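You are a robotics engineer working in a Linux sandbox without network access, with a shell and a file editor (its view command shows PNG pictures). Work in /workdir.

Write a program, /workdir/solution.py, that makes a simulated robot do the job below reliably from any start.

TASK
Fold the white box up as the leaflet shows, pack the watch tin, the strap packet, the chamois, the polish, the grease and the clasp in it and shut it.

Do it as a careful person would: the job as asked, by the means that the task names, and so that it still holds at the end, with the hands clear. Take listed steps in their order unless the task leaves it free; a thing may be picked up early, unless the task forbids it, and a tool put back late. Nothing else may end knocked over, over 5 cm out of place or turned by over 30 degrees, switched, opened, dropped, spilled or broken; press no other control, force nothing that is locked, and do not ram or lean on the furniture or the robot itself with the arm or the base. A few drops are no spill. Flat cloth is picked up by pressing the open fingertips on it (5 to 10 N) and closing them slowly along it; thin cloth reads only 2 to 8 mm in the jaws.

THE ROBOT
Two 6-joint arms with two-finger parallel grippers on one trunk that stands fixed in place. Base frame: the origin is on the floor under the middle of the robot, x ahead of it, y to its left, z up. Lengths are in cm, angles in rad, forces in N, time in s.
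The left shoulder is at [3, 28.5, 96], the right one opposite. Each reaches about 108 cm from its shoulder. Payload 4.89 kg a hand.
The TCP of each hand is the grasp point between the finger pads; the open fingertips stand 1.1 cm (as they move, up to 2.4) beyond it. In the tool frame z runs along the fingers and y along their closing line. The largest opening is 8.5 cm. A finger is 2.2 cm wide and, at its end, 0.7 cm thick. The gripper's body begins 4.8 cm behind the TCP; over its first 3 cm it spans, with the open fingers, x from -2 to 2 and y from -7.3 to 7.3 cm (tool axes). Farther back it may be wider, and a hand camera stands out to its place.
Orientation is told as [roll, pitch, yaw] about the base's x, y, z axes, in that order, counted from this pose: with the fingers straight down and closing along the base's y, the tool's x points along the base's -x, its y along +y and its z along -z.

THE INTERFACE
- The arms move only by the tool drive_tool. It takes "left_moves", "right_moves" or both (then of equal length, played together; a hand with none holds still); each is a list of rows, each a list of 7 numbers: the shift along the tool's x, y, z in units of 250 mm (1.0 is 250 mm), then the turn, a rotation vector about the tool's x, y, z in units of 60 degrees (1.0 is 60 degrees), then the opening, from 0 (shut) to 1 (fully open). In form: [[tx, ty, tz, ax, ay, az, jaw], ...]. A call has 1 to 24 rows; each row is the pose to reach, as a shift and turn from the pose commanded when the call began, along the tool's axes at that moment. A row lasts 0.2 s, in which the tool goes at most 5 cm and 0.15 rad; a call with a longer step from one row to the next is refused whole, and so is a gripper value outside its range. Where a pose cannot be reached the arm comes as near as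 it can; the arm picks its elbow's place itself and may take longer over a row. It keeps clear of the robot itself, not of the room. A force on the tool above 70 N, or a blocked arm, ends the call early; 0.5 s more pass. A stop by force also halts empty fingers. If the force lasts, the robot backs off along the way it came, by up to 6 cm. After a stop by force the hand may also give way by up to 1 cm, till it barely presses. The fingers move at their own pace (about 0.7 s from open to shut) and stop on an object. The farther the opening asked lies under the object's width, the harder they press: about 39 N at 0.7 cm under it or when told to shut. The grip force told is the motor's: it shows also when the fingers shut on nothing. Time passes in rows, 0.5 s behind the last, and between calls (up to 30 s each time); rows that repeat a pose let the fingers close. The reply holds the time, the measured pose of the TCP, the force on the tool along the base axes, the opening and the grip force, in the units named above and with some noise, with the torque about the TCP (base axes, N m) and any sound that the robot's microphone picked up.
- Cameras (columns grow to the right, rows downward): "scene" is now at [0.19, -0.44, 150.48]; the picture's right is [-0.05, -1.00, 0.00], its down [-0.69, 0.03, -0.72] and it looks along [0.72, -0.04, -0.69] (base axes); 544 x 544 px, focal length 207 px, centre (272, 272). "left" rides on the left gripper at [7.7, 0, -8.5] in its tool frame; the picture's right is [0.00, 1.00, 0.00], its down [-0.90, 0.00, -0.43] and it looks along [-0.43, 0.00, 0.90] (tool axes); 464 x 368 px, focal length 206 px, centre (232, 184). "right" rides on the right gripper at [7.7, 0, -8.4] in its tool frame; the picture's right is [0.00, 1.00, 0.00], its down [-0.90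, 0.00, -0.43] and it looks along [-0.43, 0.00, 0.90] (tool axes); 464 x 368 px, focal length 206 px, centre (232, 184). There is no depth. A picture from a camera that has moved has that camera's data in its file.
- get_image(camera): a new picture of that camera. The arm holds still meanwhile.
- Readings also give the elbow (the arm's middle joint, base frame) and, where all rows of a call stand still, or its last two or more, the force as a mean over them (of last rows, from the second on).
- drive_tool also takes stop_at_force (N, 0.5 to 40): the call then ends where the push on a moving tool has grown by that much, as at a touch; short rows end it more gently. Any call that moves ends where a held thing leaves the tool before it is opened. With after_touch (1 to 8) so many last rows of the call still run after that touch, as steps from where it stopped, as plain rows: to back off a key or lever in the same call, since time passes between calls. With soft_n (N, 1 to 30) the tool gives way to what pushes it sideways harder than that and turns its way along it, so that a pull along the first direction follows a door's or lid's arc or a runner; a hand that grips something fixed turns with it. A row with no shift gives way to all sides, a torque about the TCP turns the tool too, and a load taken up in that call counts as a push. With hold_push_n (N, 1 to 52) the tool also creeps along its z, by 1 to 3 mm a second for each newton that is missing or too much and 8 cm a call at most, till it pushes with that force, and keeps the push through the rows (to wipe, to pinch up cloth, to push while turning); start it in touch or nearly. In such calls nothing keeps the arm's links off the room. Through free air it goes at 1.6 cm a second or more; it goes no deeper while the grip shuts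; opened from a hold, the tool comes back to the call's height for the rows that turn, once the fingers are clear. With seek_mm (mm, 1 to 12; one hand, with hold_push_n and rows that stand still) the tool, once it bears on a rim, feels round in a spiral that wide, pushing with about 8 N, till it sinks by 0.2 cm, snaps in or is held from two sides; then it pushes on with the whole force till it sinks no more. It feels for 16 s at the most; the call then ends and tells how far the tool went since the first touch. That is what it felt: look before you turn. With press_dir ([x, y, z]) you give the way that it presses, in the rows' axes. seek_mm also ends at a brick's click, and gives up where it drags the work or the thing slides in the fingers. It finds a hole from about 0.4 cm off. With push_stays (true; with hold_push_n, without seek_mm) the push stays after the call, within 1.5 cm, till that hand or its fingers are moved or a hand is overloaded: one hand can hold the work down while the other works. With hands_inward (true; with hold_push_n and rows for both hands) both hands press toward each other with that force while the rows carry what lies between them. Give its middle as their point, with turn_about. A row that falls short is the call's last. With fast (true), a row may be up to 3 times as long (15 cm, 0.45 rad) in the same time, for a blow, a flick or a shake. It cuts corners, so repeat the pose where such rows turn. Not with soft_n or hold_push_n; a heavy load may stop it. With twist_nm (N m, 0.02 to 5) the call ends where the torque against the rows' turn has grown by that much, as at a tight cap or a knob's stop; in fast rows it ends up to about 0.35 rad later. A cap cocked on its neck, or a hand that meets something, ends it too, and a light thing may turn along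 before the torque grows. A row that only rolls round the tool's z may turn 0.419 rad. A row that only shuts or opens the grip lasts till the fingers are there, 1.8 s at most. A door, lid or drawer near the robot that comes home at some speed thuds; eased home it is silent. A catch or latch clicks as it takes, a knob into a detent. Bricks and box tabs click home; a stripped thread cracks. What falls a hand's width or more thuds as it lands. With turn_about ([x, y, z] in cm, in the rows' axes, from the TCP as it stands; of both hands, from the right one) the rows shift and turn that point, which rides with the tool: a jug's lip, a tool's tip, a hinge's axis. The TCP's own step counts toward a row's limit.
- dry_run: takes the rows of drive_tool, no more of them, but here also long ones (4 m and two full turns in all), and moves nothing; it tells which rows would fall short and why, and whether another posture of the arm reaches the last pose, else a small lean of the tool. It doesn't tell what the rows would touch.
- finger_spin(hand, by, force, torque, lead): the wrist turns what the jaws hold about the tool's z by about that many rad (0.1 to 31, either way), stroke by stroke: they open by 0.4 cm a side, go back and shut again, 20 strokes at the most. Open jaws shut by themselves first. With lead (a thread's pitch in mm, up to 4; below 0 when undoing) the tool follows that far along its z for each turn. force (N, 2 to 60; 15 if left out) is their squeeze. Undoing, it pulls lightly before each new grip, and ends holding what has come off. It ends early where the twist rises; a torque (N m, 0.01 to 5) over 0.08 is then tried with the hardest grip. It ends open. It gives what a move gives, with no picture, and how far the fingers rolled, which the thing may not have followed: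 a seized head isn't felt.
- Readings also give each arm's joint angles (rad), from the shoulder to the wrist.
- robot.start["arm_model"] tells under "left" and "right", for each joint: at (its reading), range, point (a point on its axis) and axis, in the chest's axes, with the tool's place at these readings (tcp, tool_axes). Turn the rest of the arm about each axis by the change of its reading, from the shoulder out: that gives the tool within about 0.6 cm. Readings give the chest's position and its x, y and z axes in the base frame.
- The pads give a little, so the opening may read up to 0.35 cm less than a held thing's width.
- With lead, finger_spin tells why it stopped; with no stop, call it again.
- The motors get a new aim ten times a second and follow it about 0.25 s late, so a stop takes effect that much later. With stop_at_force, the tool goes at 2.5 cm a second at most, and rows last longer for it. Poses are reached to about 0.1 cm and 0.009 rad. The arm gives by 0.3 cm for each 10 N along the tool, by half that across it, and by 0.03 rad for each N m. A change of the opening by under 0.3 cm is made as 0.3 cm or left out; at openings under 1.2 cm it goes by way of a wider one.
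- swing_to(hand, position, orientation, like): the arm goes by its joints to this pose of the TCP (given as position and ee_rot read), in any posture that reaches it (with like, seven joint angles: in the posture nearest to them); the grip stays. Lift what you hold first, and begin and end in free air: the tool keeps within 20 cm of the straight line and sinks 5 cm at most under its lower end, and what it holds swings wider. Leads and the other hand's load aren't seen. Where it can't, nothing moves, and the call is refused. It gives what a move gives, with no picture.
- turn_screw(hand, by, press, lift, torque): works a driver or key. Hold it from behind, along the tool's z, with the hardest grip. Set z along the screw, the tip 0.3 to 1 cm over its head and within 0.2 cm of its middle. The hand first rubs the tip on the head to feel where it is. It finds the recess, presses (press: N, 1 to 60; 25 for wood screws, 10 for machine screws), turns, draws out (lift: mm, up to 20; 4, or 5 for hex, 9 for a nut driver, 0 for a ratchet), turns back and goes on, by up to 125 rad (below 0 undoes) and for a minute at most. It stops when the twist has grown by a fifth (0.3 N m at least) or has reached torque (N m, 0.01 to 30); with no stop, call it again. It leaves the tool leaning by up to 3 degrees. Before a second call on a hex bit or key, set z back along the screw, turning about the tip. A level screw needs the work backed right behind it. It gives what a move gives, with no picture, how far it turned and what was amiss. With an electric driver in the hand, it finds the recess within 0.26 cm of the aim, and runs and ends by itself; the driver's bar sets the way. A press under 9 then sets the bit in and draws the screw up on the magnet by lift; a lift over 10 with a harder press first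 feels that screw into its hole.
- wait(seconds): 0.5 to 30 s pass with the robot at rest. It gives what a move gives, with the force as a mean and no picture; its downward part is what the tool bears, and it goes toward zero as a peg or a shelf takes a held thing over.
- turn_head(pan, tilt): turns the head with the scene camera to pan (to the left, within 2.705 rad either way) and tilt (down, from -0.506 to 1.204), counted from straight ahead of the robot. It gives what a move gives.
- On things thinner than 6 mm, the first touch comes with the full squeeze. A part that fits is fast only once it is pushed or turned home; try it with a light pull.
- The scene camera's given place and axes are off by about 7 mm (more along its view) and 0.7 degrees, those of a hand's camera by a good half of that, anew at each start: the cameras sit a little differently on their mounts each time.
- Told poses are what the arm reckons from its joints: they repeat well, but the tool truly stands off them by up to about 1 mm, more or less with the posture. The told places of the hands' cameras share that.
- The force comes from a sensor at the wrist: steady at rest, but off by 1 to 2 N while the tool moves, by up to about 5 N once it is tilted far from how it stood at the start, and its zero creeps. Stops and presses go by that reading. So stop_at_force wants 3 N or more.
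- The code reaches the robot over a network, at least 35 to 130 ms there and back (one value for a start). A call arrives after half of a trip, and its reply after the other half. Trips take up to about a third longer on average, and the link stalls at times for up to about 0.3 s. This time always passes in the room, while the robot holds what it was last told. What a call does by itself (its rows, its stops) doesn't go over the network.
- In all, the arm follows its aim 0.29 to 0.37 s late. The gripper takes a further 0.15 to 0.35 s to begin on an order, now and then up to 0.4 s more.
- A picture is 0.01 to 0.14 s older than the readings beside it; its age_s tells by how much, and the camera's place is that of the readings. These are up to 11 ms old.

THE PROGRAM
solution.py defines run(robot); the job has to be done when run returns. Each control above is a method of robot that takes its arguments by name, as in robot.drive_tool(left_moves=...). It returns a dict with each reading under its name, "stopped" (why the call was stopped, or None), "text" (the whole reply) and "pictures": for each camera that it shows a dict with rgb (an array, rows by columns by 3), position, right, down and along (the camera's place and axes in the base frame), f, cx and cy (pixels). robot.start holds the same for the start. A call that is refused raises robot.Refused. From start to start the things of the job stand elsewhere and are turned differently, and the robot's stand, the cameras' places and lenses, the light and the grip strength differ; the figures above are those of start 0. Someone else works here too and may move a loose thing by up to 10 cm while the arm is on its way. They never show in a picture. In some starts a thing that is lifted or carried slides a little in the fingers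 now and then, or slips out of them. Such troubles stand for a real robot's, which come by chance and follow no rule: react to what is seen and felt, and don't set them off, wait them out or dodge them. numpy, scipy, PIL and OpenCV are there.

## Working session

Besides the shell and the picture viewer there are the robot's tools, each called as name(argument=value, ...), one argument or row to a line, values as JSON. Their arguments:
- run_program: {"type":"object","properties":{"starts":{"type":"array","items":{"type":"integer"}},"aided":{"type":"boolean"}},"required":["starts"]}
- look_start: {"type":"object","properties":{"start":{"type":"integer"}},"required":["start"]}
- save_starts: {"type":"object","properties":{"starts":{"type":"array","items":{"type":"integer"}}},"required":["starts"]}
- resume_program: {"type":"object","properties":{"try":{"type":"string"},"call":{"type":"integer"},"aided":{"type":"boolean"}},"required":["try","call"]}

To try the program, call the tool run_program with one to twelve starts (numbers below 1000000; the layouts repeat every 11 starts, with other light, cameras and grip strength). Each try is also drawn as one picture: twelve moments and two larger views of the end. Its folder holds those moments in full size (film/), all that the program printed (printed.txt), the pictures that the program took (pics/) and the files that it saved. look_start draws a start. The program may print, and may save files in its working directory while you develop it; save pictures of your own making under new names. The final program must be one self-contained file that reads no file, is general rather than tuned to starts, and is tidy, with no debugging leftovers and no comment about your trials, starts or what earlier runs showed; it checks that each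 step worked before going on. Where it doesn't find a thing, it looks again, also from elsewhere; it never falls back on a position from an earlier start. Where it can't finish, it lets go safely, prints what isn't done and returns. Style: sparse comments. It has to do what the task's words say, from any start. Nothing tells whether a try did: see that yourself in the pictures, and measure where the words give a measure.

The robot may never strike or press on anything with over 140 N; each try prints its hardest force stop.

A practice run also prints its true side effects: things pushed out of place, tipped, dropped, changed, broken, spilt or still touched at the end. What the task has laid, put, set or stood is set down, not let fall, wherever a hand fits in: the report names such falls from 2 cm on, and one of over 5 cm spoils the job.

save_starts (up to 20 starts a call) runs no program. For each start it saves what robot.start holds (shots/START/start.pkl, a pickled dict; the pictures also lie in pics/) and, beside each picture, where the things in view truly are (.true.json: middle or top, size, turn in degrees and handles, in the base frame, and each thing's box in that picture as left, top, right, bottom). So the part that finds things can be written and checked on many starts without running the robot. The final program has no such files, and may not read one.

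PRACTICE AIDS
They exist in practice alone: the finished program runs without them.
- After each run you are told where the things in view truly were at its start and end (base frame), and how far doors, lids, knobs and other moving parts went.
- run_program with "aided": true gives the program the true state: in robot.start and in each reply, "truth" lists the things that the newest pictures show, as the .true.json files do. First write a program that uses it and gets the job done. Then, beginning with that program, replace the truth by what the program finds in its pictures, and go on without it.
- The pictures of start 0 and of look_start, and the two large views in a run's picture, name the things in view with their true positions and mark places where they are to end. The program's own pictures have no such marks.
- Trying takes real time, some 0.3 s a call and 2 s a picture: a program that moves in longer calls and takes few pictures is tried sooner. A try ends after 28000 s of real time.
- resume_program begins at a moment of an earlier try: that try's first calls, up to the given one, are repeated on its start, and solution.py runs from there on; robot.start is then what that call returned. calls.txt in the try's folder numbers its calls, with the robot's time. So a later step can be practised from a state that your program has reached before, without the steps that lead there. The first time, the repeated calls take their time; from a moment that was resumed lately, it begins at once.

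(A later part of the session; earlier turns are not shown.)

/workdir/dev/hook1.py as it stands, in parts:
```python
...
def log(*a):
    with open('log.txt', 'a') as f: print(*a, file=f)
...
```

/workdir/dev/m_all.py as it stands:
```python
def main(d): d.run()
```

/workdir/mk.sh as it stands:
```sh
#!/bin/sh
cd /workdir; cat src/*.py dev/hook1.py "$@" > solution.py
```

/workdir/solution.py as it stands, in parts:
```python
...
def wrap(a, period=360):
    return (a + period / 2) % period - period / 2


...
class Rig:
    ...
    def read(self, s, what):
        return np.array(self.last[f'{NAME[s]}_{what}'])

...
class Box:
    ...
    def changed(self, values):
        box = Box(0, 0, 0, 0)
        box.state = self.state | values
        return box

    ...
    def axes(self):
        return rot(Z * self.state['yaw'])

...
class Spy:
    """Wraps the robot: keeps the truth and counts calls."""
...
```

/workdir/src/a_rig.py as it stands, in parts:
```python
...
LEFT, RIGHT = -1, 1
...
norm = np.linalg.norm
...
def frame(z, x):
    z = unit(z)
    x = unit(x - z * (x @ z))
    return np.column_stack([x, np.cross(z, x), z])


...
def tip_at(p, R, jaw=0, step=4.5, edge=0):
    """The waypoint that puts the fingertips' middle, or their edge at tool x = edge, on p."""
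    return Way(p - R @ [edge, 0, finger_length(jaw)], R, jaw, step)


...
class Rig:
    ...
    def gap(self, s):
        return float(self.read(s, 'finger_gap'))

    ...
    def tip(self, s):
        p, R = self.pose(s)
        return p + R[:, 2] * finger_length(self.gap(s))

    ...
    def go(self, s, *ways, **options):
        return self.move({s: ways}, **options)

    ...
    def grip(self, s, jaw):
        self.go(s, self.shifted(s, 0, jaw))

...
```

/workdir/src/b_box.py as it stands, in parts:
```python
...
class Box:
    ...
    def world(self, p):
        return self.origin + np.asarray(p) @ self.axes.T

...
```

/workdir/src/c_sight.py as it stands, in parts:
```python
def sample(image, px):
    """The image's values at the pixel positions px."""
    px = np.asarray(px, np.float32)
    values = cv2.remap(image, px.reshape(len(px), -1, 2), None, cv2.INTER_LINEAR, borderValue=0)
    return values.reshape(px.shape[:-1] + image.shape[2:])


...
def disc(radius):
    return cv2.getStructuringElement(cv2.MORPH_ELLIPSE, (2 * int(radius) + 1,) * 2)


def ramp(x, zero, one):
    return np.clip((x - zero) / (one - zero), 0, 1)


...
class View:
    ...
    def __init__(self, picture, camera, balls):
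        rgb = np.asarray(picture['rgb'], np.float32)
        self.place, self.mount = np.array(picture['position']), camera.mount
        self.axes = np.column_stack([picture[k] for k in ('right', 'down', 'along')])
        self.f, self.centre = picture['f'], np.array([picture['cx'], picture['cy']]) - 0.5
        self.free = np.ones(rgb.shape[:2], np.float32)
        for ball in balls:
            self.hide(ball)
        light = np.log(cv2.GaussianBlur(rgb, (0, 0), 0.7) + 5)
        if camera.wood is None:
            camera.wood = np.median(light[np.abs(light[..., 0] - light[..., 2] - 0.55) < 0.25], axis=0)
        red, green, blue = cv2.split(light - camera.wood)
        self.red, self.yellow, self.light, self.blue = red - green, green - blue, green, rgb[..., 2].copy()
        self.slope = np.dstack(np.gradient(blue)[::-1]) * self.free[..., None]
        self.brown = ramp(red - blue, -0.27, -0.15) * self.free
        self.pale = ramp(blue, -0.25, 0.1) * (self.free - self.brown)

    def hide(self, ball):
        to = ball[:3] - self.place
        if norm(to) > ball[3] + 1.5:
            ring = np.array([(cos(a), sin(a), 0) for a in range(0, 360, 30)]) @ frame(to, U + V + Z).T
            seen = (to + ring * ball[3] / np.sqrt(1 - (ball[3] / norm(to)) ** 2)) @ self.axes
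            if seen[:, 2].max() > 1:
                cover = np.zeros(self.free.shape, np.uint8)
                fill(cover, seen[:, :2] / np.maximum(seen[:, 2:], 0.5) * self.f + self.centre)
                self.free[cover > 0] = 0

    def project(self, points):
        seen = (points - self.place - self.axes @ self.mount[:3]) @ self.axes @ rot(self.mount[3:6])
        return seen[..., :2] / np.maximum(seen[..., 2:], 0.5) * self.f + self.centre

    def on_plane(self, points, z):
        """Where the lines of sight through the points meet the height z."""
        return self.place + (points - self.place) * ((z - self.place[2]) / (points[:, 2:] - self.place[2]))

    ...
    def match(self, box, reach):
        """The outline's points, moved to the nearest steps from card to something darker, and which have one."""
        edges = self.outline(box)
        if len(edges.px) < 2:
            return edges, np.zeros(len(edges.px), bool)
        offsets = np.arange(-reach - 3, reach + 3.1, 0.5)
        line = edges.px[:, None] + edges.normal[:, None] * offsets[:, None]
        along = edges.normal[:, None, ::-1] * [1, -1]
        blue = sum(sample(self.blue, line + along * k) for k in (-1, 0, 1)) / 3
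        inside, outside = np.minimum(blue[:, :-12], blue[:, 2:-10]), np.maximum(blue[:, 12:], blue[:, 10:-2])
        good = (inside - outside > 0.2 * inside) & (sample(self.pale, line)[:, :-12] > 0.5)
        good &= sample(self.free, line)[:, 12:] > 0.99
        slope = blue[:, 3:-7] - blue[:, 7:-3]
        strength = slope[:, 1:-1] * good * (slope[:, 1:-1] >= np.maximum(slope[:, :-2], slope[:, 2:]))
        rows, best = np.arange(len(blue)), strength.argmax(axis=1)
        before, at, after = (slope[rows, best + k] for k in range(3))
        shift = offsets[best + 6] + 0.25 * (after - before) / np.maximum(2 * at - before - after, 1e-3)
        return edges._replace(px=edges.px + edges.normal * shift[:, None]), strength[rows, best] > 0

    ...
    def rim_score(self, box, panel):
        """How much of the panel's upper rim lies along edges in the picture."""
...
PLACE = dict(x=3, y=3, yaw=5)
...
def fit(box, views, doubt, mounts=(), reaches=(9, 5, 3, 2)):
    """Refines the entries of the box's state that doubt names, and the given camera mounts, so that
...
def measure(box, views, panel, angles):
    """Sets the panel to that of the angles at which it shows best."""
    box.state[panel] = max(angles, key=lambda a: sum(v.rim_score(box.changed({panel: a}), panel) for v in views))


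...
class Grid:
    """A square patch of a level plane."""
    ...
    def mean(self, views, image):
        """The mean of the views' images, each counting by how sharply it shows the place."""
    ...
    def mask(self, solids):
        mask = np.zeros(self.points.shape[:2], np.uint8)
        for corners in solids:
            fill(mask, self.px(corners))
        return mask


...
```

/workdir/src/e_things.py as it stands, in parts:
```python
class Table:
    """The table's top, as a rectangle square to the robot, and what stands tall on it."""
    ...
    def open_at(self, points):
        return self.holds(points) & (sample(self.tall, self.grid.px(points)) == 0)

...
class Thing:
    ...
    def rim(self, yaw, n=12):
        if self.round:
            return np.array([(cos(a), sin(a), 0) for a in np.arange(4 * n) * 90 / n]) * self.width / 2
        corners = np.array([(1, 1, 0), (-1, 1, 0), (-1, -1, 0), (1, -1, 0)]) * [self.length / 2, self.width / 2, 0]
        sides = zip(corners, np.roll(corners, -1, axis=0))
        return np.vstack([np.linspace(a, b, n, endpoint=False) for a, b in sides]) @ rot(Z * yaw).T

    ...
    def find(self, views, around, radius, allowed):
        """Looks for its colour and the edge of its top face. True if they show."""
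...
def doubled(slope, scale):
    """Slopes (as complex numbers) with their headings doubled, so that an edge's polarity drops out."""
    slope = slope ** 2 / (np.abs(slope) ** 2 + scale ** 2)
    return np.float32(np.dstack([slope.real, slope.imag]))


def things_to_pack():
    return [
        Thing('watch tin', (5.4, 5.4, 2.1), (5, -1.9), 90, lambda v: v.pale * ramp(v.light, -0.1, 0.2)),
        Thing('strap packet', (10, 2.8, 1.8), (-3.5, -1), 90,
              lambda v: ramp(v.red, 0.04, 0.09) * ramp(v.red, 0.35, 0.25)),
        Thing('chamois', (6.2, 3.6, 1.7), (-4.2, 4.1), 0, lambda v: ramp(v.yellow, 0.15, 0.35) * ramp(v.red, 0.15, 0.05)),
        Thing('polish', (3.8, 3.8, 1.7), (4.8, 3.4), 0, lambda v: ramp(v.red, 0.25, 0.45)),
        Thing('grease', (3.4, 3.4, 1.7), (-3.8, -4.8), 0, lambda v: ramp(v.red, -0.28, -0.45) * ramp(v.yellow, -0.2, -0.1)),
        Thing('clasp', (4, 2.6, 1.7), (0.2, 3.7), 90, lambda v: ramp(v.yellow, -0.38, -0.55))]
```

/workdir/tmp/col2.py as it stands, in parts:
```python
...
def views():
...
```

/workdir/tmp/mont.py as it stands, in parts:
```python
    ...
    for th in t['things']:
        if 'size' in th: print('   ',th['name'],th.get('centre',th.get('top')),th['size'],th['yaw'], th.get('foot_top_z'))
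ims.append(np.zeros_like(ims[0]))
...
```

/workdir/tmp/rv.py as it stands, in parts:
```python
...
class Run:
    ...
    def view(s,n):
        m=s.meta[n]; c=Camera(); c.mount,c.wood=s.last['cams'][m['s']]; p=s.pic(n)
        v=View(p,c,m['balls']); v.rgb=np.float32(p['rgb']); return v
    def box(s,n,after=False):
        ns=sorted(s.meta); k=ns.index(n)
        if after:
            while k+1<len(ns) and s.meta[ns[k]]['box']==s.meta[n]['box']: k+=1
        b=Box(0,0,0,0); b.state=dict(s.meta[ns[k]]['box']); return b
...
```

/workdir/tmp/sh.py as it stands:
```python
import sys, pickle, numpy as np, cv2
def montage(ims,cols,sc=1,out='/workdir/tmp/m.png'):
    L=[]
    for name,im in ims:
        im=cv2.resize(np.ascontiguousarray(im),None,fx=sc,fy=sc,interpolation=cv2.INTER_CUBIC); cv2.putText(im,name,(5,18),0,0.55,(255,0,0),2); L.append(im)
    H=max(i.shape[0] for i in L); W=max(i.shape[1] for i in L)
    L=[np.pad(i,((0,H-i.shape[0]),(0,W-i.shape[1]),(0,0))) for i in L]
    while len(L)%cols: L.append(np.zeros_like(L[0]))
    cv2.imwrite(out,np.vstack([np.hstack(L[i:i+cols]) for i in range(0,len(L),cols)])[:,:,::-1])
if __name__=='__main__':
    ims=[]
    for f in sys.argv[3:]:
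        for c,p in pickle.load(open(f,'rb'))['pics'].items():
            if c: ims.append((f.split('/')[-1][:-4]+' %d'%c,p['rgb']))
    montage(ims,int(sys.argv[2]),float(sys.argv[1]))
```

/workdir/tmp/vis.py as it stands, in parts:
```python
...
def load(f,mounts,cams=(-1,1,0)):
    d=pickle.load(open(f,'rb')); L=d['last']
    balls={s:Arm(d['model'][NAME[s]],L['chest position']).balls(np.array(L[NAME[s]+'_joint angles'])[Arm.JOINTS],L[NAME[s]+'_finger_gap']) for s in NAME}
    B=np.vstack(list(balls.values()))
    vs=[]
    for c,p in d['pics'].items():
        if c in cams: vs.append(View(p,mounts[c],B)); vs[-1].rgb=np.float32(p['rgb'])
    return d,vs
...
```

View /workdir/tmp/m.png

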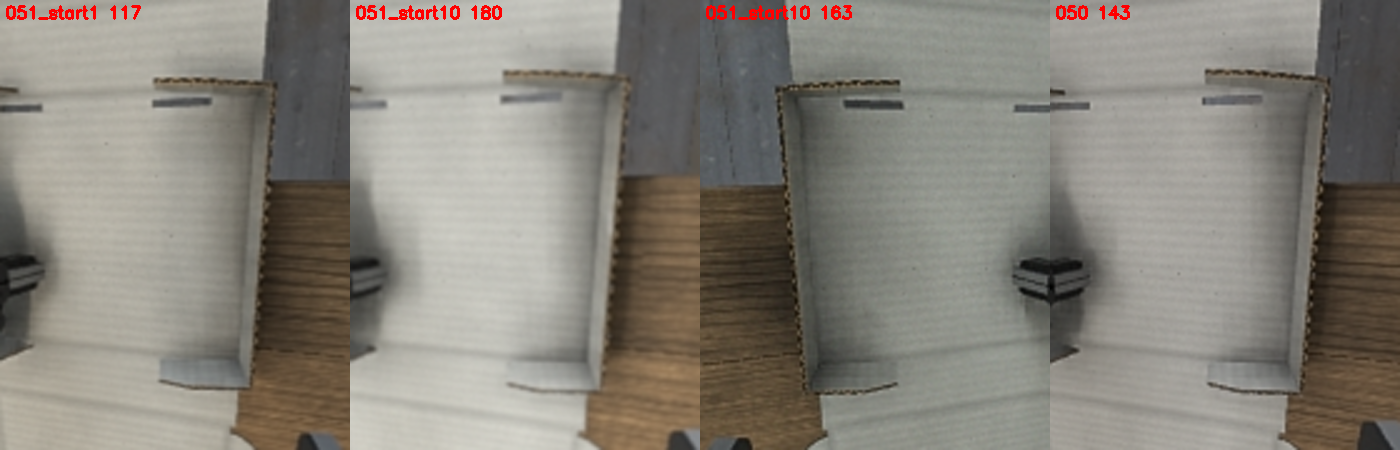

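```bash
cd /workdir; python3 - <<'E'
def sub(f,a,b):
    s=open(f).read(); assert s.count(a)==1,(f,a,s.count(a)); open(f,'w').write(s.replace(a,b))
sub('src/c_sight.py','''    """Sets the panel to that of the angles at which it shows best."""
    box.state[panel] = max(angles, key=lambda a: sum(v.rim_score(box.changed({panel: a}), panel) for v in views))
''','''    """Sets the panel to that of the angles at which it shows best, with a bias for the expected ones."""
    def score(a):
        bias = 1 + 0.7 * ramp(abs(a - box.state[panel]), 45, 20)
        return bias * sum(view.rim_score(box.changed({panel: a}), panel) for view in views)

    box.state[panel] = max(angles, key=score)
''')
E
./mk.sh dev/d1.py dev/m_all.py
cat > tmp/ev.py <<'E'
from rv import *
import solution as S, collections
def true_box(m):
    sp=Spy.__new__(Spy); sp.__dict__.update(truth=m['truth'],seen=set(m['truth'])); return sp.box() if 'white box' in m['truth'] else None
def looks(r):
    ms=[m for m in r.meta.values() if 'look' in m['by']]; G=[]
    for m in ms:
        if G and m['n']==G[-1][-1]['n']+1: G[-1].append(m)
        else: G.append([m])
    return G
def kind(g):
    st=g[0]['box']; by=g[0]['by']
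    return ('adj%+d'%g[0]['s'] if 'adjust' in by else 'shut' if st['back']>80 else 'lid') if st['back'] else 'wall' if st['front'] else 'tray' if st['side',1] or st['side',-1] else 'flat'
RUNS=['050','051_start1','051_start6','051_start9','051_start10']
def evaluate(runs=RUNS,prep=None,every=2):
    out=collections.defaultdict(list)
    for name in runs:
        r=Run(name)
        for g in looks(r)[::every]:
            t=true_box(g[-1]) or true_box(g[0])
            if not t: continue
            vs=[r.view(m['n']) for m in g]
            if prep: [prep(v) for v in vs]
            b=r.box(g[0]['n'],True); b.state|={k:v for k,v in t.items() if k!='z'}; b.state['x']+=0.3; b.state['y']-=0.3; b.state['yaw']+=0.7
            d=PLACE|(dict(back=5,lid=5) if b.state['back'] else {})
            fit(b,vs,d); q=fit(b,vs,d,reaches=(4,2,2))
            e=b.axes.T@(b.origin-[t['x'],t['y'],74]); out[kind(g)].append([q,e[0],e[1],wrap(b.state['yaw']-t['yaw'])])
    for k,a in sorted(out.items()):
        a=np.array(a); print(f'{k:6s} n={len(a):2d} q min {a[:,0].min():.2f} mean {a[:,0].mean():.2f} | mean',a[:,1:].mean(0),'rms',np.sqrt((a[:,1:]**2).mean(0)),'max',abs(a[:,1:]).max(0))
if __name__=='__main__':
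    for k in map(float,sys.argv[1:]):
        def prep(v):
            v.blue=np.ascontiguousarray(v.rgb[...,2]-k*cv2.GaussianBlur(v.rgb[...,0]-v.rgb[...,2],(0,0),0.5).clip(0))
        print('k',k); evaluate(prep=prep)
E
cd tmp; (python3 ev.py 0 0.4 > e1.txt &); time python3 ev.py 0.8 1.3 > e2.txt; sleep 2; cat e1.txt e2.txt
```

```text
k 0.0
adj+1  n= 4 q min 0.69 mean 0.71 | mean [-0.01 -0.11  0.26] rms [0.16 0.12 0.31] max [0.24 0.18 0.47]
adj-1  n=10 q min 0.40 mean 0.47 | mean [ 0.18 -0.03 -0.32] rms [0.23 0.07 0.36] max [0.39 0.13 0.64]
flat   n=13 q min 0.93 mean 0.98 | mean [-0.01  0.    0.02] rms [0.09 0.08 0.12] max [0.17 0.19 0.2 ]
lid    n=44 q min 0.29 mean 0.63 | mean [-0.04 -0.06 -0.2 ] rms [0.12 0.08 0.24] max [0.24 0.17 0.45]
shut   n= 1 q min 0.78 mean 0.78 | mean [-0.08 -0.14  0.04] rms [0.08 0.14 0.04] max [0.08 0.14 0.04]
tray   n=41 q min 0.48 mean 0.86 | mean [-0.02 -0.02  0.  ] rms [0.09 0.1  0.2 ] max [0.17 0.21 0.36]
wall   n= 5 q min 0.47 mean 0.65 | mean [ 0.01 -0.04 -0.  ] rms [0.07 0.09 0.09] max [0.11 0.15 0.12]
k 0.4
adj+1  n= 4 q min 0.70 mean 0.72 | mean [-0.   -0.11  0.25] rms [0.16 0.12 0.3 ] max [0.23 0.18 0.45]
adj-1  n=10 q min 0.47 mean 0.56 | mean [ 0.2  -0.04 -0.33] rms [0.25 0.07 0.35] max [0.42 0.13 0.58]
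flat   n=13 q min 0.93 mean 0.98 | mean [-0.01  0.    0.02] rms [0.09 0.08 0.12] max [0.17 0.19 0.2 ]
lid    n=44 q min 0.35 mean 0.68 | mean [-0.04 -0.06 -0.21] rms [0.12 0.08 0.25] max [0.23 0.17 0.45]
shut   n= 1 q min 0.83 mean 0.83 | mean [-0.06 -0.15  0.05] rms [0.06 0.15 0.05] max [0.06 0.15 0.05]
tray   n=41 q min 0.48 mean 0.86 | mean [-0.02 -0.02  0.  ] rms [0.09 0.1  0.2 ] max [0.17 0.21 0.37]
wall   n= 5 q min 0.48 mean 0.66 | mean [ 0.01 -0.04  0.  ] rms [0.07 0.09 0.09] max [0.11 0.15 0.12]
k 0.8
adj+1  n= 4 q min 0.71 mean 0.73 | mean [ 0.01 -0.11  0.24] rms [0.16 0.12 0.29] max [0.23 0.18 0.45]
adj-1  n=10 q min 0.51 mean 0.60 | mean [ 0.16 -0.04 -0.34] rms [0.22 0.07 0.38] max [0.39 0.13 0.66]
flat   n=13 q min 0.93 mean 0.98 | mean [-0.01  0.    0.02] rms [0.09 0.08 0.12] max [0.18 0.19 0.2 ]
lid    n=44 q min 0.37 mean 0.71 | mean [-0.04 -0.06 -0.21] rms [0.12 0.08 0.25] max [0.22 0.17 0.44]
shut   n= 1 q min 0.83 mean 0.83 | mean [-0.05 -0.14  0.07] rms [0.05 0.14 0.07] max [0.05 0.14 0.07]
tray   n=41 q min 0.48 mean 0.86 | mean [-0.01 -0.02  0.  ] rms [0.09 0.1  0.2 ] max [0.17 0.21 0.36]
wall   n= 5 q min 0.48 mean 0.66 | mean [ 0.01 -0.04 -0.  ] rms [0.07 0.09 0.09] max [0.11 0.15 0.12]
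k 1.3
adj+1  n= 4 q min 0.72 mean 0.75 | mean [ 0.01 -0.11  0.24] rms [0.16 0.12 0.29] max [0.22 0.18 0.44]
adj-1  n=10 q min 0.50 mean 0.61 | mean [ 0.12 -0.04 -0.36] rms [0.19 0.07 0.41] max [0.35 0.13 0.71]
flat   n=13 q min 0.93 mean 0.97 | mean [-0.01  0.    0.02] rms [0.09 0.08 0.12] max [0.18 0.19 0.21]
lid    n=44 q min 0.39 mean 0.71 | mean [-0.04 -0.06 -0.21] rms [0.12 0.08 0.25] max [0.22 0.16 0.43]
shut   n= 1 q min 0.82 mean 0.82 | mean [-0.05 -0.14  0.09] rms [0.05 0.14 0.09] max [0.05 0.14 0.09]
tray   n=41 q min 0.48 mean 0.85 | mean [-0.01 -0.02  0.  ] rms [0.09 0.1  0.2 ] max [0.17 0.21 0.36]
wall   n= 5 q min 0.48 mean 0.66 | mean [ 0.01 -0.04  0.  ] rms [0.07 0.09 0.09] max [0.11 0.15 0.12]
real	0m22.063s
user	0m20.739s
sys	0m0.230s
```

```bash
cd /workdir; cat > dev/m_grip.py <<'E'
def main(d):
    rig = d.rig; s = RIGHT; R = rig.aim[s].R.copy(); R = frame(-Z, R[:, 0])
    def show(tag): log(tag, 'gap', rig.gap(s), 'F', rig.read(s, 'grasp_force'), 'tip %.2f' % rig.tip(s)[2], rig.read(s, 'contact_force'))
    for h in (0.5, 0.2, 0.35, 0.7):
        w = tip_at(np.array([67.9, -44.4, 74 + h]), R, 5.4)._replace(jaw=8.0)
        rig.go(s, w, w, w)
        for j in (5.1, 4.8, 4.5):
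            rig.grip(s, j); show(f'h {h} ask {j}')
        rig.grip(s, 7)
    w = tip_at(np.array([67.9, -44.4, 74.5]), R, 5.4)._replace(jaw=8.0)
    rig.go(s, w, w, w)
    for j in (5.0, 4.9, 4.8, 4.7):
        rig.grip(s, j); show(f'direct ask {j}'); rig.grip(s, 8)
    rig.go(s, *[w._replace(jaw=5.1)] * 8); show('rows 5.1'); log(rig.last['text'])
    rig.grip(s, 6); rig.grip(s, 5.1); show('6 -> 5.1'); rig.grip(s, 7)
E
./mk.sh dev/d1.py dev/m_grip.py
```

```text
(no output)
```

resume_program(
  try="051_start10",
  call=36,
)

```text
start 10: the program ran to its end; ended at 142 s after 33 calls; force stops 0; side effects: none; picture: runs/052_start10/film.png
truly, at the start (base frame, cm): white box middle [75.4, -19.4, 74.1], turned -17.0 degrees; watch tin middle [67.9, -44.4, 75.1], turned -146.0 degrees; white box inside top [75.4, -19.2, 74.3], turned -17.0 degrees; strap packet middle [72.5, -56.9, 74.9], turned -100.0 degrees; chamois middle [88.2, 30.7, 74.8], turned -138.0 degrees; polish middle [65.2, -55.4, 74.9], turned -154.0 degrees; grease middle [76.2, 19.5, 74.9], turned -161.0 degrees; clasp middle [64.4, 3.2, 74.8], turned 140.0 degrees; white box left lid wing middle [70.6, 4.9, 74.1], turned to 0.0 degrees (shut 90.0, open 0.0); white box left back ear middle [66.5, -5.3, 74.1], turned to 0.0 degrees (shut 90.0, open 0.0); white box inner wall middle [70.7, -35.2, 74.1], turned to -0.0 degrees (shut 90.0, open 0.0); white box lid middle [81.6, 1.3, 74.1], turned to 0.0 degrees (shut 90.0, open 0.0); white box lid flap middle [84.4, 11.0, 74.1], turned to 0.0 degrees (shut 90.0, open 0.0); white box wall top middle [71.5, -32.7, 74.1], turned to -0.0 degrees (shut 90.0, open 0.0); white box left front ear middle [60.2, -26.6, 74.1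], turned to -0.0 degrees (shut 90.0, open 0.0); white box left side middle [63.4, -15.8, 74.1], turned to 0.0 degrees (shut 90.0, open 0.0)
truly, at the end (base frame, cm): white box middle [75.4, -19.4, 74.1], turned -17.0 degrees; watch tin middle [67.9, -44.4, 75.1], turned -146.0 degrees; white box inside top [75.4, -19.2, 74.3], turned -17.0 degrees; strap packet middle [72.5, -56.9, 74.9], turned -100.0 degrees; chamois middle [88.2, 30.7, 74.8], turned -138.0 degrees; polish middle [65.2, -55.4, 74.9], turned -154.0 degrees; grease middle [76.2, 19.5, 74.9], turned -161.0 degrees; clasp middle [64.4, 3.2, 74.8], turned 140.0 degrees; white box inner wall middle [70.7, -35.2, 74.1], turned to -0.0 degrees (shut 90.0, open 0.0); white box wall top middle [71.5, -32.7, 74.1], turned to -0.0 degrees (shut 90.0, open 0.0); white box front wall middle [72.2, -30.0, 74.1], turned to -0.0 degrees (shut 90.0, open 0.0); white box left front ear middle [60.2, -26.6, 74.1], turned to -0.0 degrees (shut 90.0, open 0.0); white box right front ear middle [84.2, -33.8, 74.1], turned to -0.0 degrees (shut 90.0, open 0.0); white box left side middle [63.4, -15.8, 74.1], turned to 0.0 degrees (shut 90.0, open 0.0); white box right side middle [87.4, -23.0, 74.1], turned to 0.0 degrees (shut 90.0, open 0.0); white box back wall middle [78.6, -8.8, 74.1], turned to -0.0 degrees (shut 90.0, open 0.0)
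truly, parts that move: white box left lid wing turns from 90 (shut) to 0 (open) degrees: 0 at the start, 0 to 0 on the way, 0 at the end; white box left back ear turns from 90 (shut) to 0 (open) degrees: 0 at the start, 0 to 0 on the way, 0 at the end; white box inner wall turns from 90 (shut) to 0 (open) degrees: -0 at the start, -0 to -0 on the way, -0 at the end; white box lid turns from 90 (shut) to 0 (open) degrees: 0 at the start, 0 to 0 on the way, 0 at the end; white box lid flap turns from 90 (shut) to 0 (open) degrees: 0 at the start, 0 to 0 on the way, 0 at the end; white box wall top turns from 90 (shut) to 0 (open) degrees: -0 at the start, -0 to -0 on the way, -0 at the end; white box left front ear turns from 90 (shut) to 0 (open) degrees: -0 at the start, -0 to -0 on the way, -0 at the end; white box left side turns from 90 (shut) to 0 (open) degrees: 0 at the start, 0 to 0 on the way, 0 at the end
```

```bash
cd /workdir; cat runs/052*/log.txt | cut -c1-200
```

```text
h 0.5 ask 5.1 gap 5.28 F 2.8 tip 74.54 [ 0.5 -0.1  0.9]
h 0.5 ask 4.8 gap 5.28 F 19.1 tip 74.55 [ 0.4 -0.2  1.5]
h 0.5 ask 4.5 gap 5.28 F 19.2 tip 74.55 [ 0.6 -0.2  1.1]
h 0.2 ask 5.1 gap 5.28 F 3.5 tip 74.21 [-0.2 -0.2  0.3]
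h 0.2 ask 4.8 gap 5.28 F 19.5 tip 74.22 [ 0.  -0.2  0.7]
h 0.2 ask 4.5 gap 5.28 F 19.4 tip 74.22 [ 0.2 -0.1  0.6]
h 0.35 ask 5.1 gap 5.28 F 2.9 tip 74.33 [0.4 0.1 0.7]
h 0.35 ask 4.8 gap 5.28 F 20.4 tip 74.35 [0.5 0.1 0.8]
h 0.35 ask 4.5 gap 5.28 F 19.8 tip 74.35 [0.2 0.2 1.2]
h 0.7 ask 5.1 gap 5.28 F 3.2 tip 74.64 [ 0.2 -0.2  0. ]
h 0.7 ask 4.8 gap 5.28 F 19.7 tip 74.65 [ 0.6 -0.1  0.1]
h 0.7 ask 4.5 gap 5.28 F 19.2 tip 74.65 [ 0.3  0.1 -0.1]
direct ask 5.0 gap 5.28 F 5.4 tip 74.52 [0.1 0.2 0. ]
direct ask 4.9 gap 5.28 F 5.8 tip 74.52 [-0.1 -0.1 -0.2]
direct ask 4.8 gap 5.28 F 20.2 tip 74.53 [ 0.1  0.  -0.2]
direct ask 4.7 gap 5.28 F 20.6 tip 74.54 [ 0.1 -0.1 -0.3]
rows 5.1 gap 5.28 F 3.2 tip 74.54 [ 0.3  0.1 -0.2]
t: 138.0
left_position: [60.74, 37.97, 100.21]
left_ee_rot: [-0.004, 0.0, 0.0]
left_contact_force: [-0.3, -0.1, 0.0]
left_mean force: [-0.09, 0.22, 0.11]
left_torque: [-0.01, -0.03, -0.02]
left_finger_gap: 8.51
left_grasp_force: 0.0
left_joint angles: [-0.175, 0.152, 0.0, 1.773, 1.925, 1.567, -0.175]
left_elbow: [12.49, 42.41, 138.01]
right_position: [67.89, -44.4, 76.6]
right_ee_rot: [-0.002, 0.002, -0.002]
right_contact_force: [0.3, 0.1, -0.2]
right_mean force: [0.04, 0.09, -0.19]
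right_torque: [-0.02, 0.03, -0.03]
right_finger_gap: 5.28
right_grasp_force: 3.2
right_joint angles: [-0.257, 0.625, 0.0, 1.803, 2.426, 1.573, -0.255]
right_elbow: [30.31, -47.62, 130.5]
right joints allow a turn about the tool's z of: [3.316, -2.793]
chest position: [0.0, -0.01, 95.99]
chest axes: [[1.0, 0.0, 0.0], [0.0, 1.0, 0.0], [0.0, 0.0, 1.0]]
head pan, tilt: [-0.22, 1.005]
6 -> 5.1 gap 5.28 F 2.1 tip 74.54 [ 0.1  0.  -0.4]
end 33 142.1 cpu 1
```

```bash
cd /workdir; python3 - <<'E'
def sub(f,a,b):
    s=open(f).read(); assert s.count(a)==1,(f,a,s.count(a)); open(f,'w').write(s.replace(a,b))
sub('src/c_sight.py','''        self.red, self.yellow, self.light, self.blue = red - green, green - blue, green, rgb[..., 2].copy()
''','''        self.red, self.yellow, self.light = red - green, green - blue, green
        self.white = rgb[..., 2] - cv2.GaussianBlur(rgb[..., 0] - rgb[..., 2], (0, 0), 0.5).clip(0)
''')
sub('src/c_sight.py','''        blue = sum(sample(self.blue, line + along * k) for k in (-1, 0, 1)) / 3
        inside, outside = np.minimum(blue[:, :-12], blue[:, 2:-10]), np.maximum(blue[:, 12:], blue[:, 10:-2])
''','''        white = sum(sample(self.white, line + along * k) for k in (-1, 0, 1)) / 3
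        inside, outside = np.minimum(white[:, :-12], white[:, 2:-10]), np.maximum(white[:, 12:], white[:, 10:-2])
''')
sub('src/c_sight.py',"slope = blue[:, 3:-7] - blue[:, 7:-3]","slope = white[:, 3:-7] - white[:, 7:-3]")
sub('src/c_sight.py',"np.arange(len(blue))","np.arange(len(white))")
E
./mk.sh dev/d1.py dev/m_all.py
cat > tmp/inhand.py <<'E'
from rv import *
from ev import RUNS
ims=[]
for name in RUNS[1:]:
    r=Run(name)
    for m in r.meta.values():
        if 'adjust' in m['by'] and 'look' not in m['by']:
            t=[t for t in things_to_pack() if m['tag'].endswith(t.name)][0]; x=m['truth'][t.name]; v=r.view(m['n']); b=r.box(m['n'])
            exp=b.world(t.spot)+Z*6; ok=t.find([v],exp,2,lambda p:1)
            true=np.array([*x['centre'][:2],x['foot_top_z'][0]])
            print(name[4:],t.name[:6],'true-exp',b.axes.T@(true-exp),'yaw',0 if t.round else round(wrap(x['yaw']+90-b.state['yaw']-t.across,180)),'tilt',x['tilt'],'| score %.2f'%t.score,*([b.axes.T@(t.p-true),0 if t.round else round(wrap(t.yaw-x['yaw'],180))] if ok else []))
            if name in('051_start1','051_start6') and len(ims)<8: ims.append((t.name,(v.rgb*(0.5+0.5*v.free[...,None])).astype(np.uint8)[130:,82:382]))
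montage(ims,4)
E
cd tmp; python3 inhand.py
```

```text
start1 watch  true-exp [-0.1  -0.01 -0.11] yaw 0 tilt 0 | score 0.43 [-1.91  0.77  0.11] 0
start1 strap  true-exp [ 0.02  0.   -0.11] yaw -1 tilt 0 | score 0.53 [-0.23  0.19  0.11] 2
start1 chamoi true-exp [ 0.04  0.04 -0.01] yaw -1 tilt 0 | score 0.81 [-0.34 -0.05  0.01] 2
start1 polish true-exp [-0.11 -0.11 -0.01] yaw 0 tilt 0 | score 0.48 [-0.08  0.    0.01] 0
start1 grease true-exp [ 0.01 -0.04  0.09] yaw 0 tilt 0 | score 0.49 [-0.11  0.04 -0.09] 0
start1 clasp true-exp [ 0.1   0.03 -0.11] yaw -1 tilt 0 | score 0.52 [-0.2  -0.33  0.11] -4
start6 watch  true-exp [-0.05  0.12 -0.46] yaw 0 tilt 1 | score 0.59 [-1.95  0.07  0.46] 0
start6 strap  true-exp [ 0.26 -0.01  0.04] yaw 0 tilt 0 | score 0.60 [ 0.14 -0.09 -0.04] 0
start6 chamoi true-exp [-0.05 -0.1  -0.06] yaw 0 tilt 0 | score 0.82 [-0.05 -0.    0.06] 0
start6 polish true-exp [-0.05  0.14 -0.16] yaw 0 tilt 1 | score 0.41 [ 0.05 -0.44  0.16] 0
start6 grease true-exp [ 0.11  0.38 -0.26] yaw 0 tilt 0 | score 0.44 [-0.01 -0.28  0.26] 0
start6 clasp true-exp [ 0.05  0.07 -0.06] yaw 0 tilt 0 | score 0.49 [-0.05  0.03  0.06] -6
start9 watch  true-exp [-0.39  0.02 -0.29] yaw 0 tilt 0 | score 0.62 [-1.61  0.26  0.29] 0
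start9 strap  true-exp [ 0.21  0.06 -0.39] yaw 1 tilt 0 | score 0.55 [-0.51  0.04  0.39] 0
start9 chamoi true-exp [-0.08  0.01 -0.09] yaw 0 tilt 0 | score 0.80 [ 0.18 -0.01  0.09] 0
start9 polish true-exp [ 0.03  0.35 -0.19] yaw 0 tilt 0 | score 0.43 [-0.03 -0.35  0.19] 0
start9 grease true-exp [ 0.    0.12 -0.19] yaw 0 tilt 0 | score 0.41 [ 0.09 -0.22  0.19] 0
start9 clasp true-exp [-0.01  0.11 -0.09] yaw 0 tilt 0 | score 0.51 [ 0.01 -0.41  0.09] 9
start10 watch  true-exp [ 0.06 -0.11 -0.31] yaw 0 tilt 0 | score 0.50 [-2.07  0.47  0.31] 0
start10 strap  true-exp [ 0.06 -0.   -0.71] yaw 0 tilt 0 | score 0.55 [-0.46 -0.01  0.71] 1
start10 chamoi true-exp [-0.08  0.25 -0.21] yaw 0 tilt 1 | score 0.78 [ 0.18 -0.05  0.21] 1
start10 polish true-exp [-0.05  0.06 -0.31] yaw 0 tilt 0 | score 0.44 [ 0.05 -0.36  0.31] 0
start10 grease true-exp [-0.16  0.17 -0.31] yaw 0 tilt 0 | score 0.39 [ 0.36 -0.27  0.31] 0
start10 clasp true-exp [-0.19  0.1  -0.31] yaw 0 tilt 0 | score 0.50 [0.19 0.2  0.31] 7
```

View /workdir/tmp/m.png

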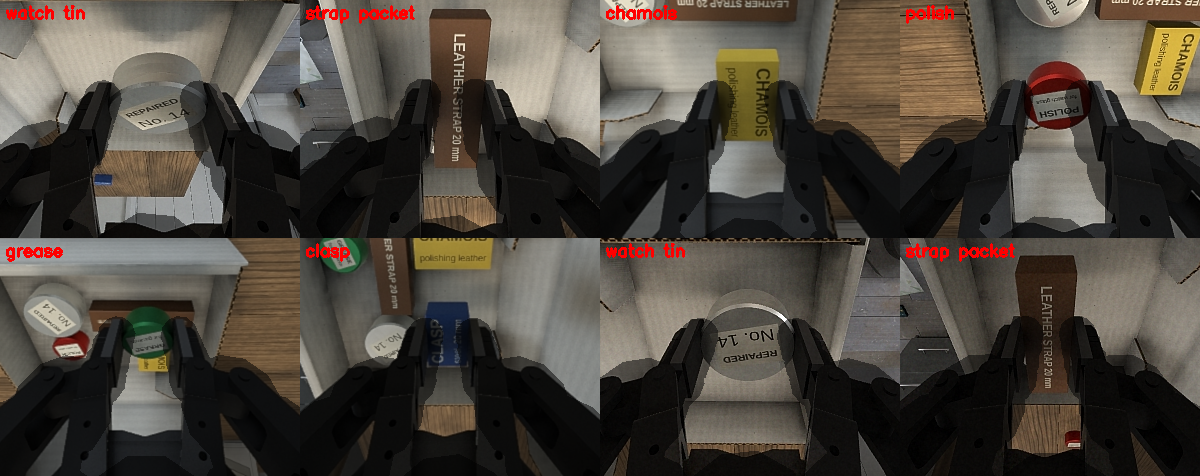

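```bash
cd /workdir; cat > tmp/th3.py <<'E'
from rv import *
from ev import RUNS
import collections
def maps(self,views,around,radius):
    cell = 0.1 if len(views) == 1 else 0.25
    half = np.ceil(self.length / 2 + 2); level = around + Z * self.height
    ground, patch = Grid(level, radius + half, cell), Grid(level, half, cell)
    colour = ground.mean(views, self.colour)
    slope = np.gradient(cv2.GaussianBlur(ground.mean(views, lambda v: v.light), (0, 0), 0.8))
    edges = doubled(slope[1] + 1j * slope[0], 0.25 * cell); n = len(patch.points) // 2; C=[];E=[]
    for yaw in [0] if self.round else range(0, 180, 6):
        top = level + self.rim(yaw)
        sides = views[0].on_plane(top - Z * self.height, level[2]) if len(views) == 1 else top
        body = patch.mask([np.vstack([top, sides])]); ring = cv2.dilate(body, disc(1 / cell)) - body
        slope = np.gradient(cv2.GaussianBlur(np.float32(patch.mask([top])), (0, 0), 0.8)); outline = doubled(slope[1] + 1j * slope[0], 0.3)
        C.append(cv2.GaussianBlur(cv2.matchTemplate(colour, np.float32(body / body.sum() - ring / ring.sum()), cv2.TM_CCORR),(0,0),1))
        E.append(cv2.GaussianBlur(cv2.matchTemplate(edges, outline / norm(outline, axis=2).sum(), cv2.TM_CCORR),(0,0),1))
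    return np.array(C),np.array(E),ground.points[n:-n,n:-n]
def table(r):
    T=Table.__new__(Table); T.__dict__.update(pickle.load(open(r.dir+'/state_31.pkl','rb'))['table']); T.grid=Grid((85,0,T.z),70,0.5); return T
if __name__=='__main__':
  out=collections.defaultdict(list)
  for name in RUNS:
    r=Run(name); T=table(r); ms=list(r.meta.values()); jobs=[]
    tr={}
    for m in ms[:8]: tr.update(m['truth'])
    for t in things_to_pack(): jobs.append(('survey',t,[r.view(m['n']) for m in ms[:8]],np.array([85,0,T.z]),62,tr[t.name]))
    for m in ms:
        if 'sight' in m['by']:
            k,t=[(k,t) for k,t in enumerate(things_to_pack()) if t.name in m['tag']][0]; x=m['truth'][t.name]
            jobs.append(('box' if x['foot_top_z'][0]>74.2 else 'table',t,[r.view(m['n'])],m['things'][k][0],13,x))
    for kind,t,vs,p,rad,x in jobs:
        C,E,P=maps(t,vs,p,rad); ok=T.open_at(P); d=norm(P[...,:2]-x['centre'][:2],axis=2); S=(C+E/2)*ok
        i=np.unravel_index(np.argmax(S*(d<1)),S.shape); far=d>t.length*0.8; j=np.unravel_index(np.argmax(S*far),S.shape)
        out[t.name,kind].append([C[i],E[i],S[i],C[j],E[j],S[j],(E*ok*far).max()])
  for k,a in sorted(out.items()):
    a=np.array(a); print(f'{k[0][:7]:8s}{k[1]:7s}{len(a):3d} true min C,E,S',a[:,:3].min(0),'false max C,E,S,Emax',a[:,3:].max(0))
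    if k==('watch tin','box'): print(a)
E
cd tmp; python3 th3.py
```

```text
chamois box      4 true min C,E,S [0.89 0.72 1.25] false max C,E,S,Emax [-0.    0.45  0.23  0.47]
chamois survey   5 true min C,E,S [0.64 0.6  0.94] false max C,E,S,Emax [0.12 0.4  0.21 0.4 ]
chamois table    6 true min C,E,S [0.68 0.67 1.02] false max C,E,S,Emax [0.15 0.41 0.29 0.44]
clasp   box      4 true min C,E,S [0.7  0.42 0.94] false max C,E,S,Emax [0.15 0.57 0.3  0.57]
clasp   survey   5 true min C,E,S [0.62 0.29 0.83] false max C,E,S,Emax [0.   0.51 0.25 0.51]
clasp   table   14 true min C,E,S [0.67 0.28 0.83] false max C,E,S,Emax [0.25 0.5  0.28 0.5 ]
grease  box      4 true min C,E,S [0.49 0.41 0.7 ] false max C,E,S,Emax [0.   0.54 0.27 0.54]
grease  survey   5 true min C,E,S [0.24 0.36 0.44] false max C,E,S,Emax [0.19 0.51 0.25 0.51]
grease  table   11 true min C,E,S [0.42 0.3  0.63] false max C,E,S,Emax [0.12 0.36 0.18 0.36]
polish  box      4 true min C,E,S [0.44 0.73 0.8 ] false max C,E,S,Emax [0.   0.48 0.24 0.48]
polish  survey   5 true min C,E,S [0.29 0.47 0.54] false max C,E,S,Emax [0.23 0.47 0.27 0.47]
polish  table    8 true min C,E,S [0.44 0.63 0.76] false max C,E,S,Emax [0.13 0.39 0.19 0.39]
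strap p box      4 true min C,E,S [0.57 0.69 0.91] false max C,E,S,Emax [0.   0.53 0.27 0.53]
strap p survey   5 true min C,E,S [0.47 0.24 0.66] false max C,E,S,Emax [0.01 0.44 0.22 0.44]
strap p table   17 true min C,E,S [0.63 0.26 0.77] false max C,E,S,Emax [0.08 0.61 0.3  0.61]
watch t box      4 true min C,E,S [0.26 0.41 0.47] false max C,E,S,Emax [0.38 0.23 0.5  0.32]
[[0.26 0.41 0.47 0.32 0.13 0.38 0.27]
 [0.38 0.41 0.59 0.38 0.23 0.5  0.32]
 [0.47 0.49 0.71 0.38 0.17 0.46 0.25]
 [0.45 0.55 0.72 0.36 0.23 0.48 0.24]]
watch t survey   5 true min C,E,S [0.81 0.61 1.13] false max C,E,S,Emax [0.37 0.27 0.48 0.39]
watch t table   13 true min C,E,S [0.75 0.75 1.13] false max C,E,S,Emax [0.53 0.4  0.66 0.4 ]
```

```bash
cd /workdir/tmp; cat > th4.py <<'E'
from th3 import *
jobs=[]
for name in RUNS:
    r=Run(name); T=table(r); ms=list(r.meta.values()); tr={}
    for m in ms[:8]: tr.update(m['truth'])
    jobs.append(('survey',T,[r.view(m['n']) for m in ms[:8]],np.array([85,0,T.z]),62,tr['watch tin']))
    for m in ms:
        if 'sight' in m['by'] and 'watch tin' in m['truth']:
            x=m['truth']['watch tin']; v=r.view(m['n']); p=np.array([*x['centre'][:2],x['foot_top_z'][0]])
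            inbox=p[2]>74.2
            if 'tin' in m['tag'] or inbox and sample(v.free,v.project(p+Z*2+things_to_pack()[0].rim(0))).min()>0.9: jobs.append(('box' if inbox else 'table',T,[v],p,13,x))
def tex(v,s): return cv2.GaussianBlur(norm(v.slope,axis=2),(0,0),s)
def ptex(v,s): return cv2.GaussianBlur(norm(v.slope,axis=2)*cv2.erode(v.free-v.brown,disc(1)),(0,0),s)
def curl(v,s):
    g=v.slope*(v.free-v.brown)[...,None]; a,b,c=(cv2.GaussianBlur(x,(0,0),s) for x in (g[...,0]**2,g[...,0]*g[...,1],g[...,1]**2))
    return np.sqrt(np.maximum(0,(a+c)/2-np.hypot((a-c)/2,b)))
F=dict(old=lambda v: v.pale * ramp(v.light, -0.1, 0.2),
 t3=lambda v:v.pale*ramp(tex(v,3),0.015,0.04),
 p3=lambda v:(v.free-v.brown)*ramp(ptex(v,3),0.015,0.04),
 c3=lambda v:(v.free-v.brown)*ramp(curl(v,3),0.01,0.03),
 c4=lambda v:v.pale*ramp(curl(v,4),0.012,0.035),
 c3l=lambda v:v.pale*ramp(v.light, -0.3, 0.1)*ramp(curl(v,3),0.01,0.03))
for nm,f in F.items():
    out=collections.defaultdict(list); t=things_to_pack()[0]; t.colour=f
    for kind,T,vs,p,rad,x in jobs:
        C,E,P=maps(t,vs,p,rad); ok=T.open_at(P); d=norm(P[...,:2]-x['centre'][:2],axis=2); S=(C+E/2)*ok
        i=np.unravel_index(np.argmax(S*(d<2)),S.shape); far=d>t.length*0.8; j=np.unravel_index(np.argmax(S*far),S.shape)
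        out[kind].append([S[i],S[j],d[i[1:]],S[i]-S[j]])
    print(nm,*[f'| {k} {len(a)} true {np.min(a,0)[0]:.2f} false {np.max(a,0)[1]:.2f} margin {np.min(a,0)[3]:.2f} err {np.max(a,0)[2]:.2f}' for k,a in out.items()])
E
python3 th4.py
```

```text
old | survey 5 true 1.13 false 0.48 margin 0.66 err 0.34 | table 13 true 1.12 false 0.66 margin 0.62 err 0.14 | box 18 true 0.44 false 0.70 margin -0.00 err 0.32
t3 | survey 5 true 1.11 false 0.67 margin 0.48 err 0.34 | table 13 true 1.12 false 0.49 margin 0.78 err 0.14 | box 18 true 0.57 false 0.61 margin 0.09 err 0.32
p3 | survey 5 true 1.10 false 0.74 margin 0.38 err 0.34 | table 13 true 1.11 false 0.51 margin 0.61 err 0.14 | box 18 true 0.49 false 0.86 margin -0.05 err 1.06
c3 | survey 5 true 1.10 false 0.72 margin 0.39 err 0.34 | table 13 true 1.05 false 0.39 margin 0.67 err 0.20 | box 18 true 0.53 false 0.76 margin -0.01 err 0.82
c4 | survey 5 true 1.12 false 0.66 margin 0.48 err 0.34 | table 13 true 1.09 false 0.38 margin 0.75 err 0.14 | box 18 true 0.65 false 0.63 margin 0.16 err 0.30
c3l | survey 5 true 1.10 false 0.43 margin 0.69 err 0.34 | table 13 true 1.06 false 0.37 margin 0.70 err 0.14 | box 18 true 0.63 false 0.45 margin 0.21 err 0.30
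```

```bash
cd /workdir; python3 - <<'E'
def sub(f,a,b):
    s=open(f).read(); assert s.count(a)==1,(f,a,s.count(a)); open(f,'w').write(s.replace(a,b))
sub('src/c_sight.py','''    def hide(self, ball):''','''    def lettered(self):
        """Where something pale has edges in all directions, as print has."""
        gx, gy = cv2.split(self.slope * (self.free - self.brown)[..., None])
        xx, xy, yy = (cv2.GaussianBlur(product, (0, 0), 3) for product in (gx * gx, gx * gy, gy * gy))
        weakest = np.sqrt(np.maximum(0, (xx + yy) / 2 - np.hypot((xx - yy) / 2, xy)))
        return self.pale * ramp(self.light, -0.3, 0.1) * ramp(weakest, 0.01, 0.03)

    def hide(self, ball):''')
sub('src/e_things.py',"lambda v: v.pale * ramp(v.light, -0.1, 0.2))","View.lettered)")
sub('src/e_things.py',"colour = ground.mean(views, self.colour)","colour = cv2.morphologyEx(ground.mean(views, self.colour), cv2.MORPH_CLOSE, disc(1 / cell))")
sub('tmp/th3.py',"colour = ground.mean(views, self.colour)","colour = cv2.morphologyEx(ground.mean(views, self.colour), cv2.MORPH_CLOSE, disc(1 / cell))")
sub('tmp/th3.py',"(E*ok*far).max()])","d[i[1:]]])")
sub('tmp/th3.py',"S*(d<1)","S*(d<2)")
E
./mk.sh dev/d1.py dev/m_all.py; cd tmp; python3 th3.py | sed 's/Emax/err/'; sed -i 's/^for nm,f in F.items():/for nm,f in [("new",View.lettered)]:/' th4.py; python3 th4.py
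```

```text
chamois box      4 true min C,E,S [0.89 0.72 1.25] false max C,E,S,err [0.   0.45 0.23 0.21]
chamois survey   5 true min C,E,S [0.63 0.6  0.94] false max C,E,S,err [0.12 0.39 0.22 0.3 ]
chamois table    6 true min C,E,S [0.69 0.67 1.03] false max C,E,S,err [0.16 0.41 0.31 0.32]
clasp   box      4 true min C,E,S [0.89 0.42 1.11] false max C,E,S,err [0.19 0.55 0.28 0.41]
clasp   survey   5 true min C,E,S [0.69 0.29 0.91] false max C,E,S,err [0.   0.51 0.25 0.41]
clasp   table   14 true min C,E,S [0.83 0.28 0.98] false max C,E,S,err [0.25 0.5  0.27 0.35]
grease  box      4 true min C,E,S [0.84 0.41 1.04] false max C,E,S,err [0.   0.54 0.27 0.36]
grease  survey   5 true min C,E,S [0.43 0.27 0.56] false max C,E,S,err [0.17 0.51 0.25 1.31]
grease  table   11 true min C,E,S [0.81 0.3  0.98] false max C,E,S,err [0.   0.36 0.18 0.28]
polish  box      4 true min C,E,S [0.68 0.73 1.05] false max C,E,S,err [0.   0.48 0.24 0.24]
polish  survey   5 true min C,E,S [0.37 0.47 0.63] false max C,E,S,err [0.2  0.47 0.24 1.19]
polish  table    8 true min C,E,S [0.68 0.63 1.04] false max C,E,S,err [0.   0.39 0.19 0.25]
strap p box      4 true min C,E,S [0.79 0.69 1.15] false max C,E,S,err [0.   0.53 0.27 0.2 ]
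strap p survey   5 true min C,E,S [0.59 0.24 0.79] false max C,E,S,err [0.2  0.29 0.28 0.91]
strap p table   17 true min C,E,S [0.79 0.26 0.94] false max C,E,S,err [0.35 0.61 0.41 0.3 ]
watch t box      4 true min C,E,S [0.48 0.42 0.69] false max C,E,S,err [0.4  0.23 0.43 0.36]
[[0.48 0.42 0.69 0.4  0.06 0.43 0.29]
 [0.52 0.43 0.73 0.28 0.23 0.39 0.06]
 [0.56 0.49 0.8  0.2  0.22 0.31 0.27]
 [0.61 0.52 0.87 0.24 0.1  0.29 0.36]]
watch t survey   5 true min C,E,S [0.81 0.61 1.13] false max C,E,S,err [0.41 0.31 0.5  0.34]
watch t table   13 true min C,E,S [0.73 0.75 1.12] false max C,E,S,err [0.32 0.4  0.39 0.21]
new | survey 5 true 1.13 false 0.50 margin 0.63 err 0.34 | table 13 true 1.11 false 0.39 margin 0.81 err 0.14 | box 18 true 0.57 false 0.55 margin 0.02 err 0.40
```

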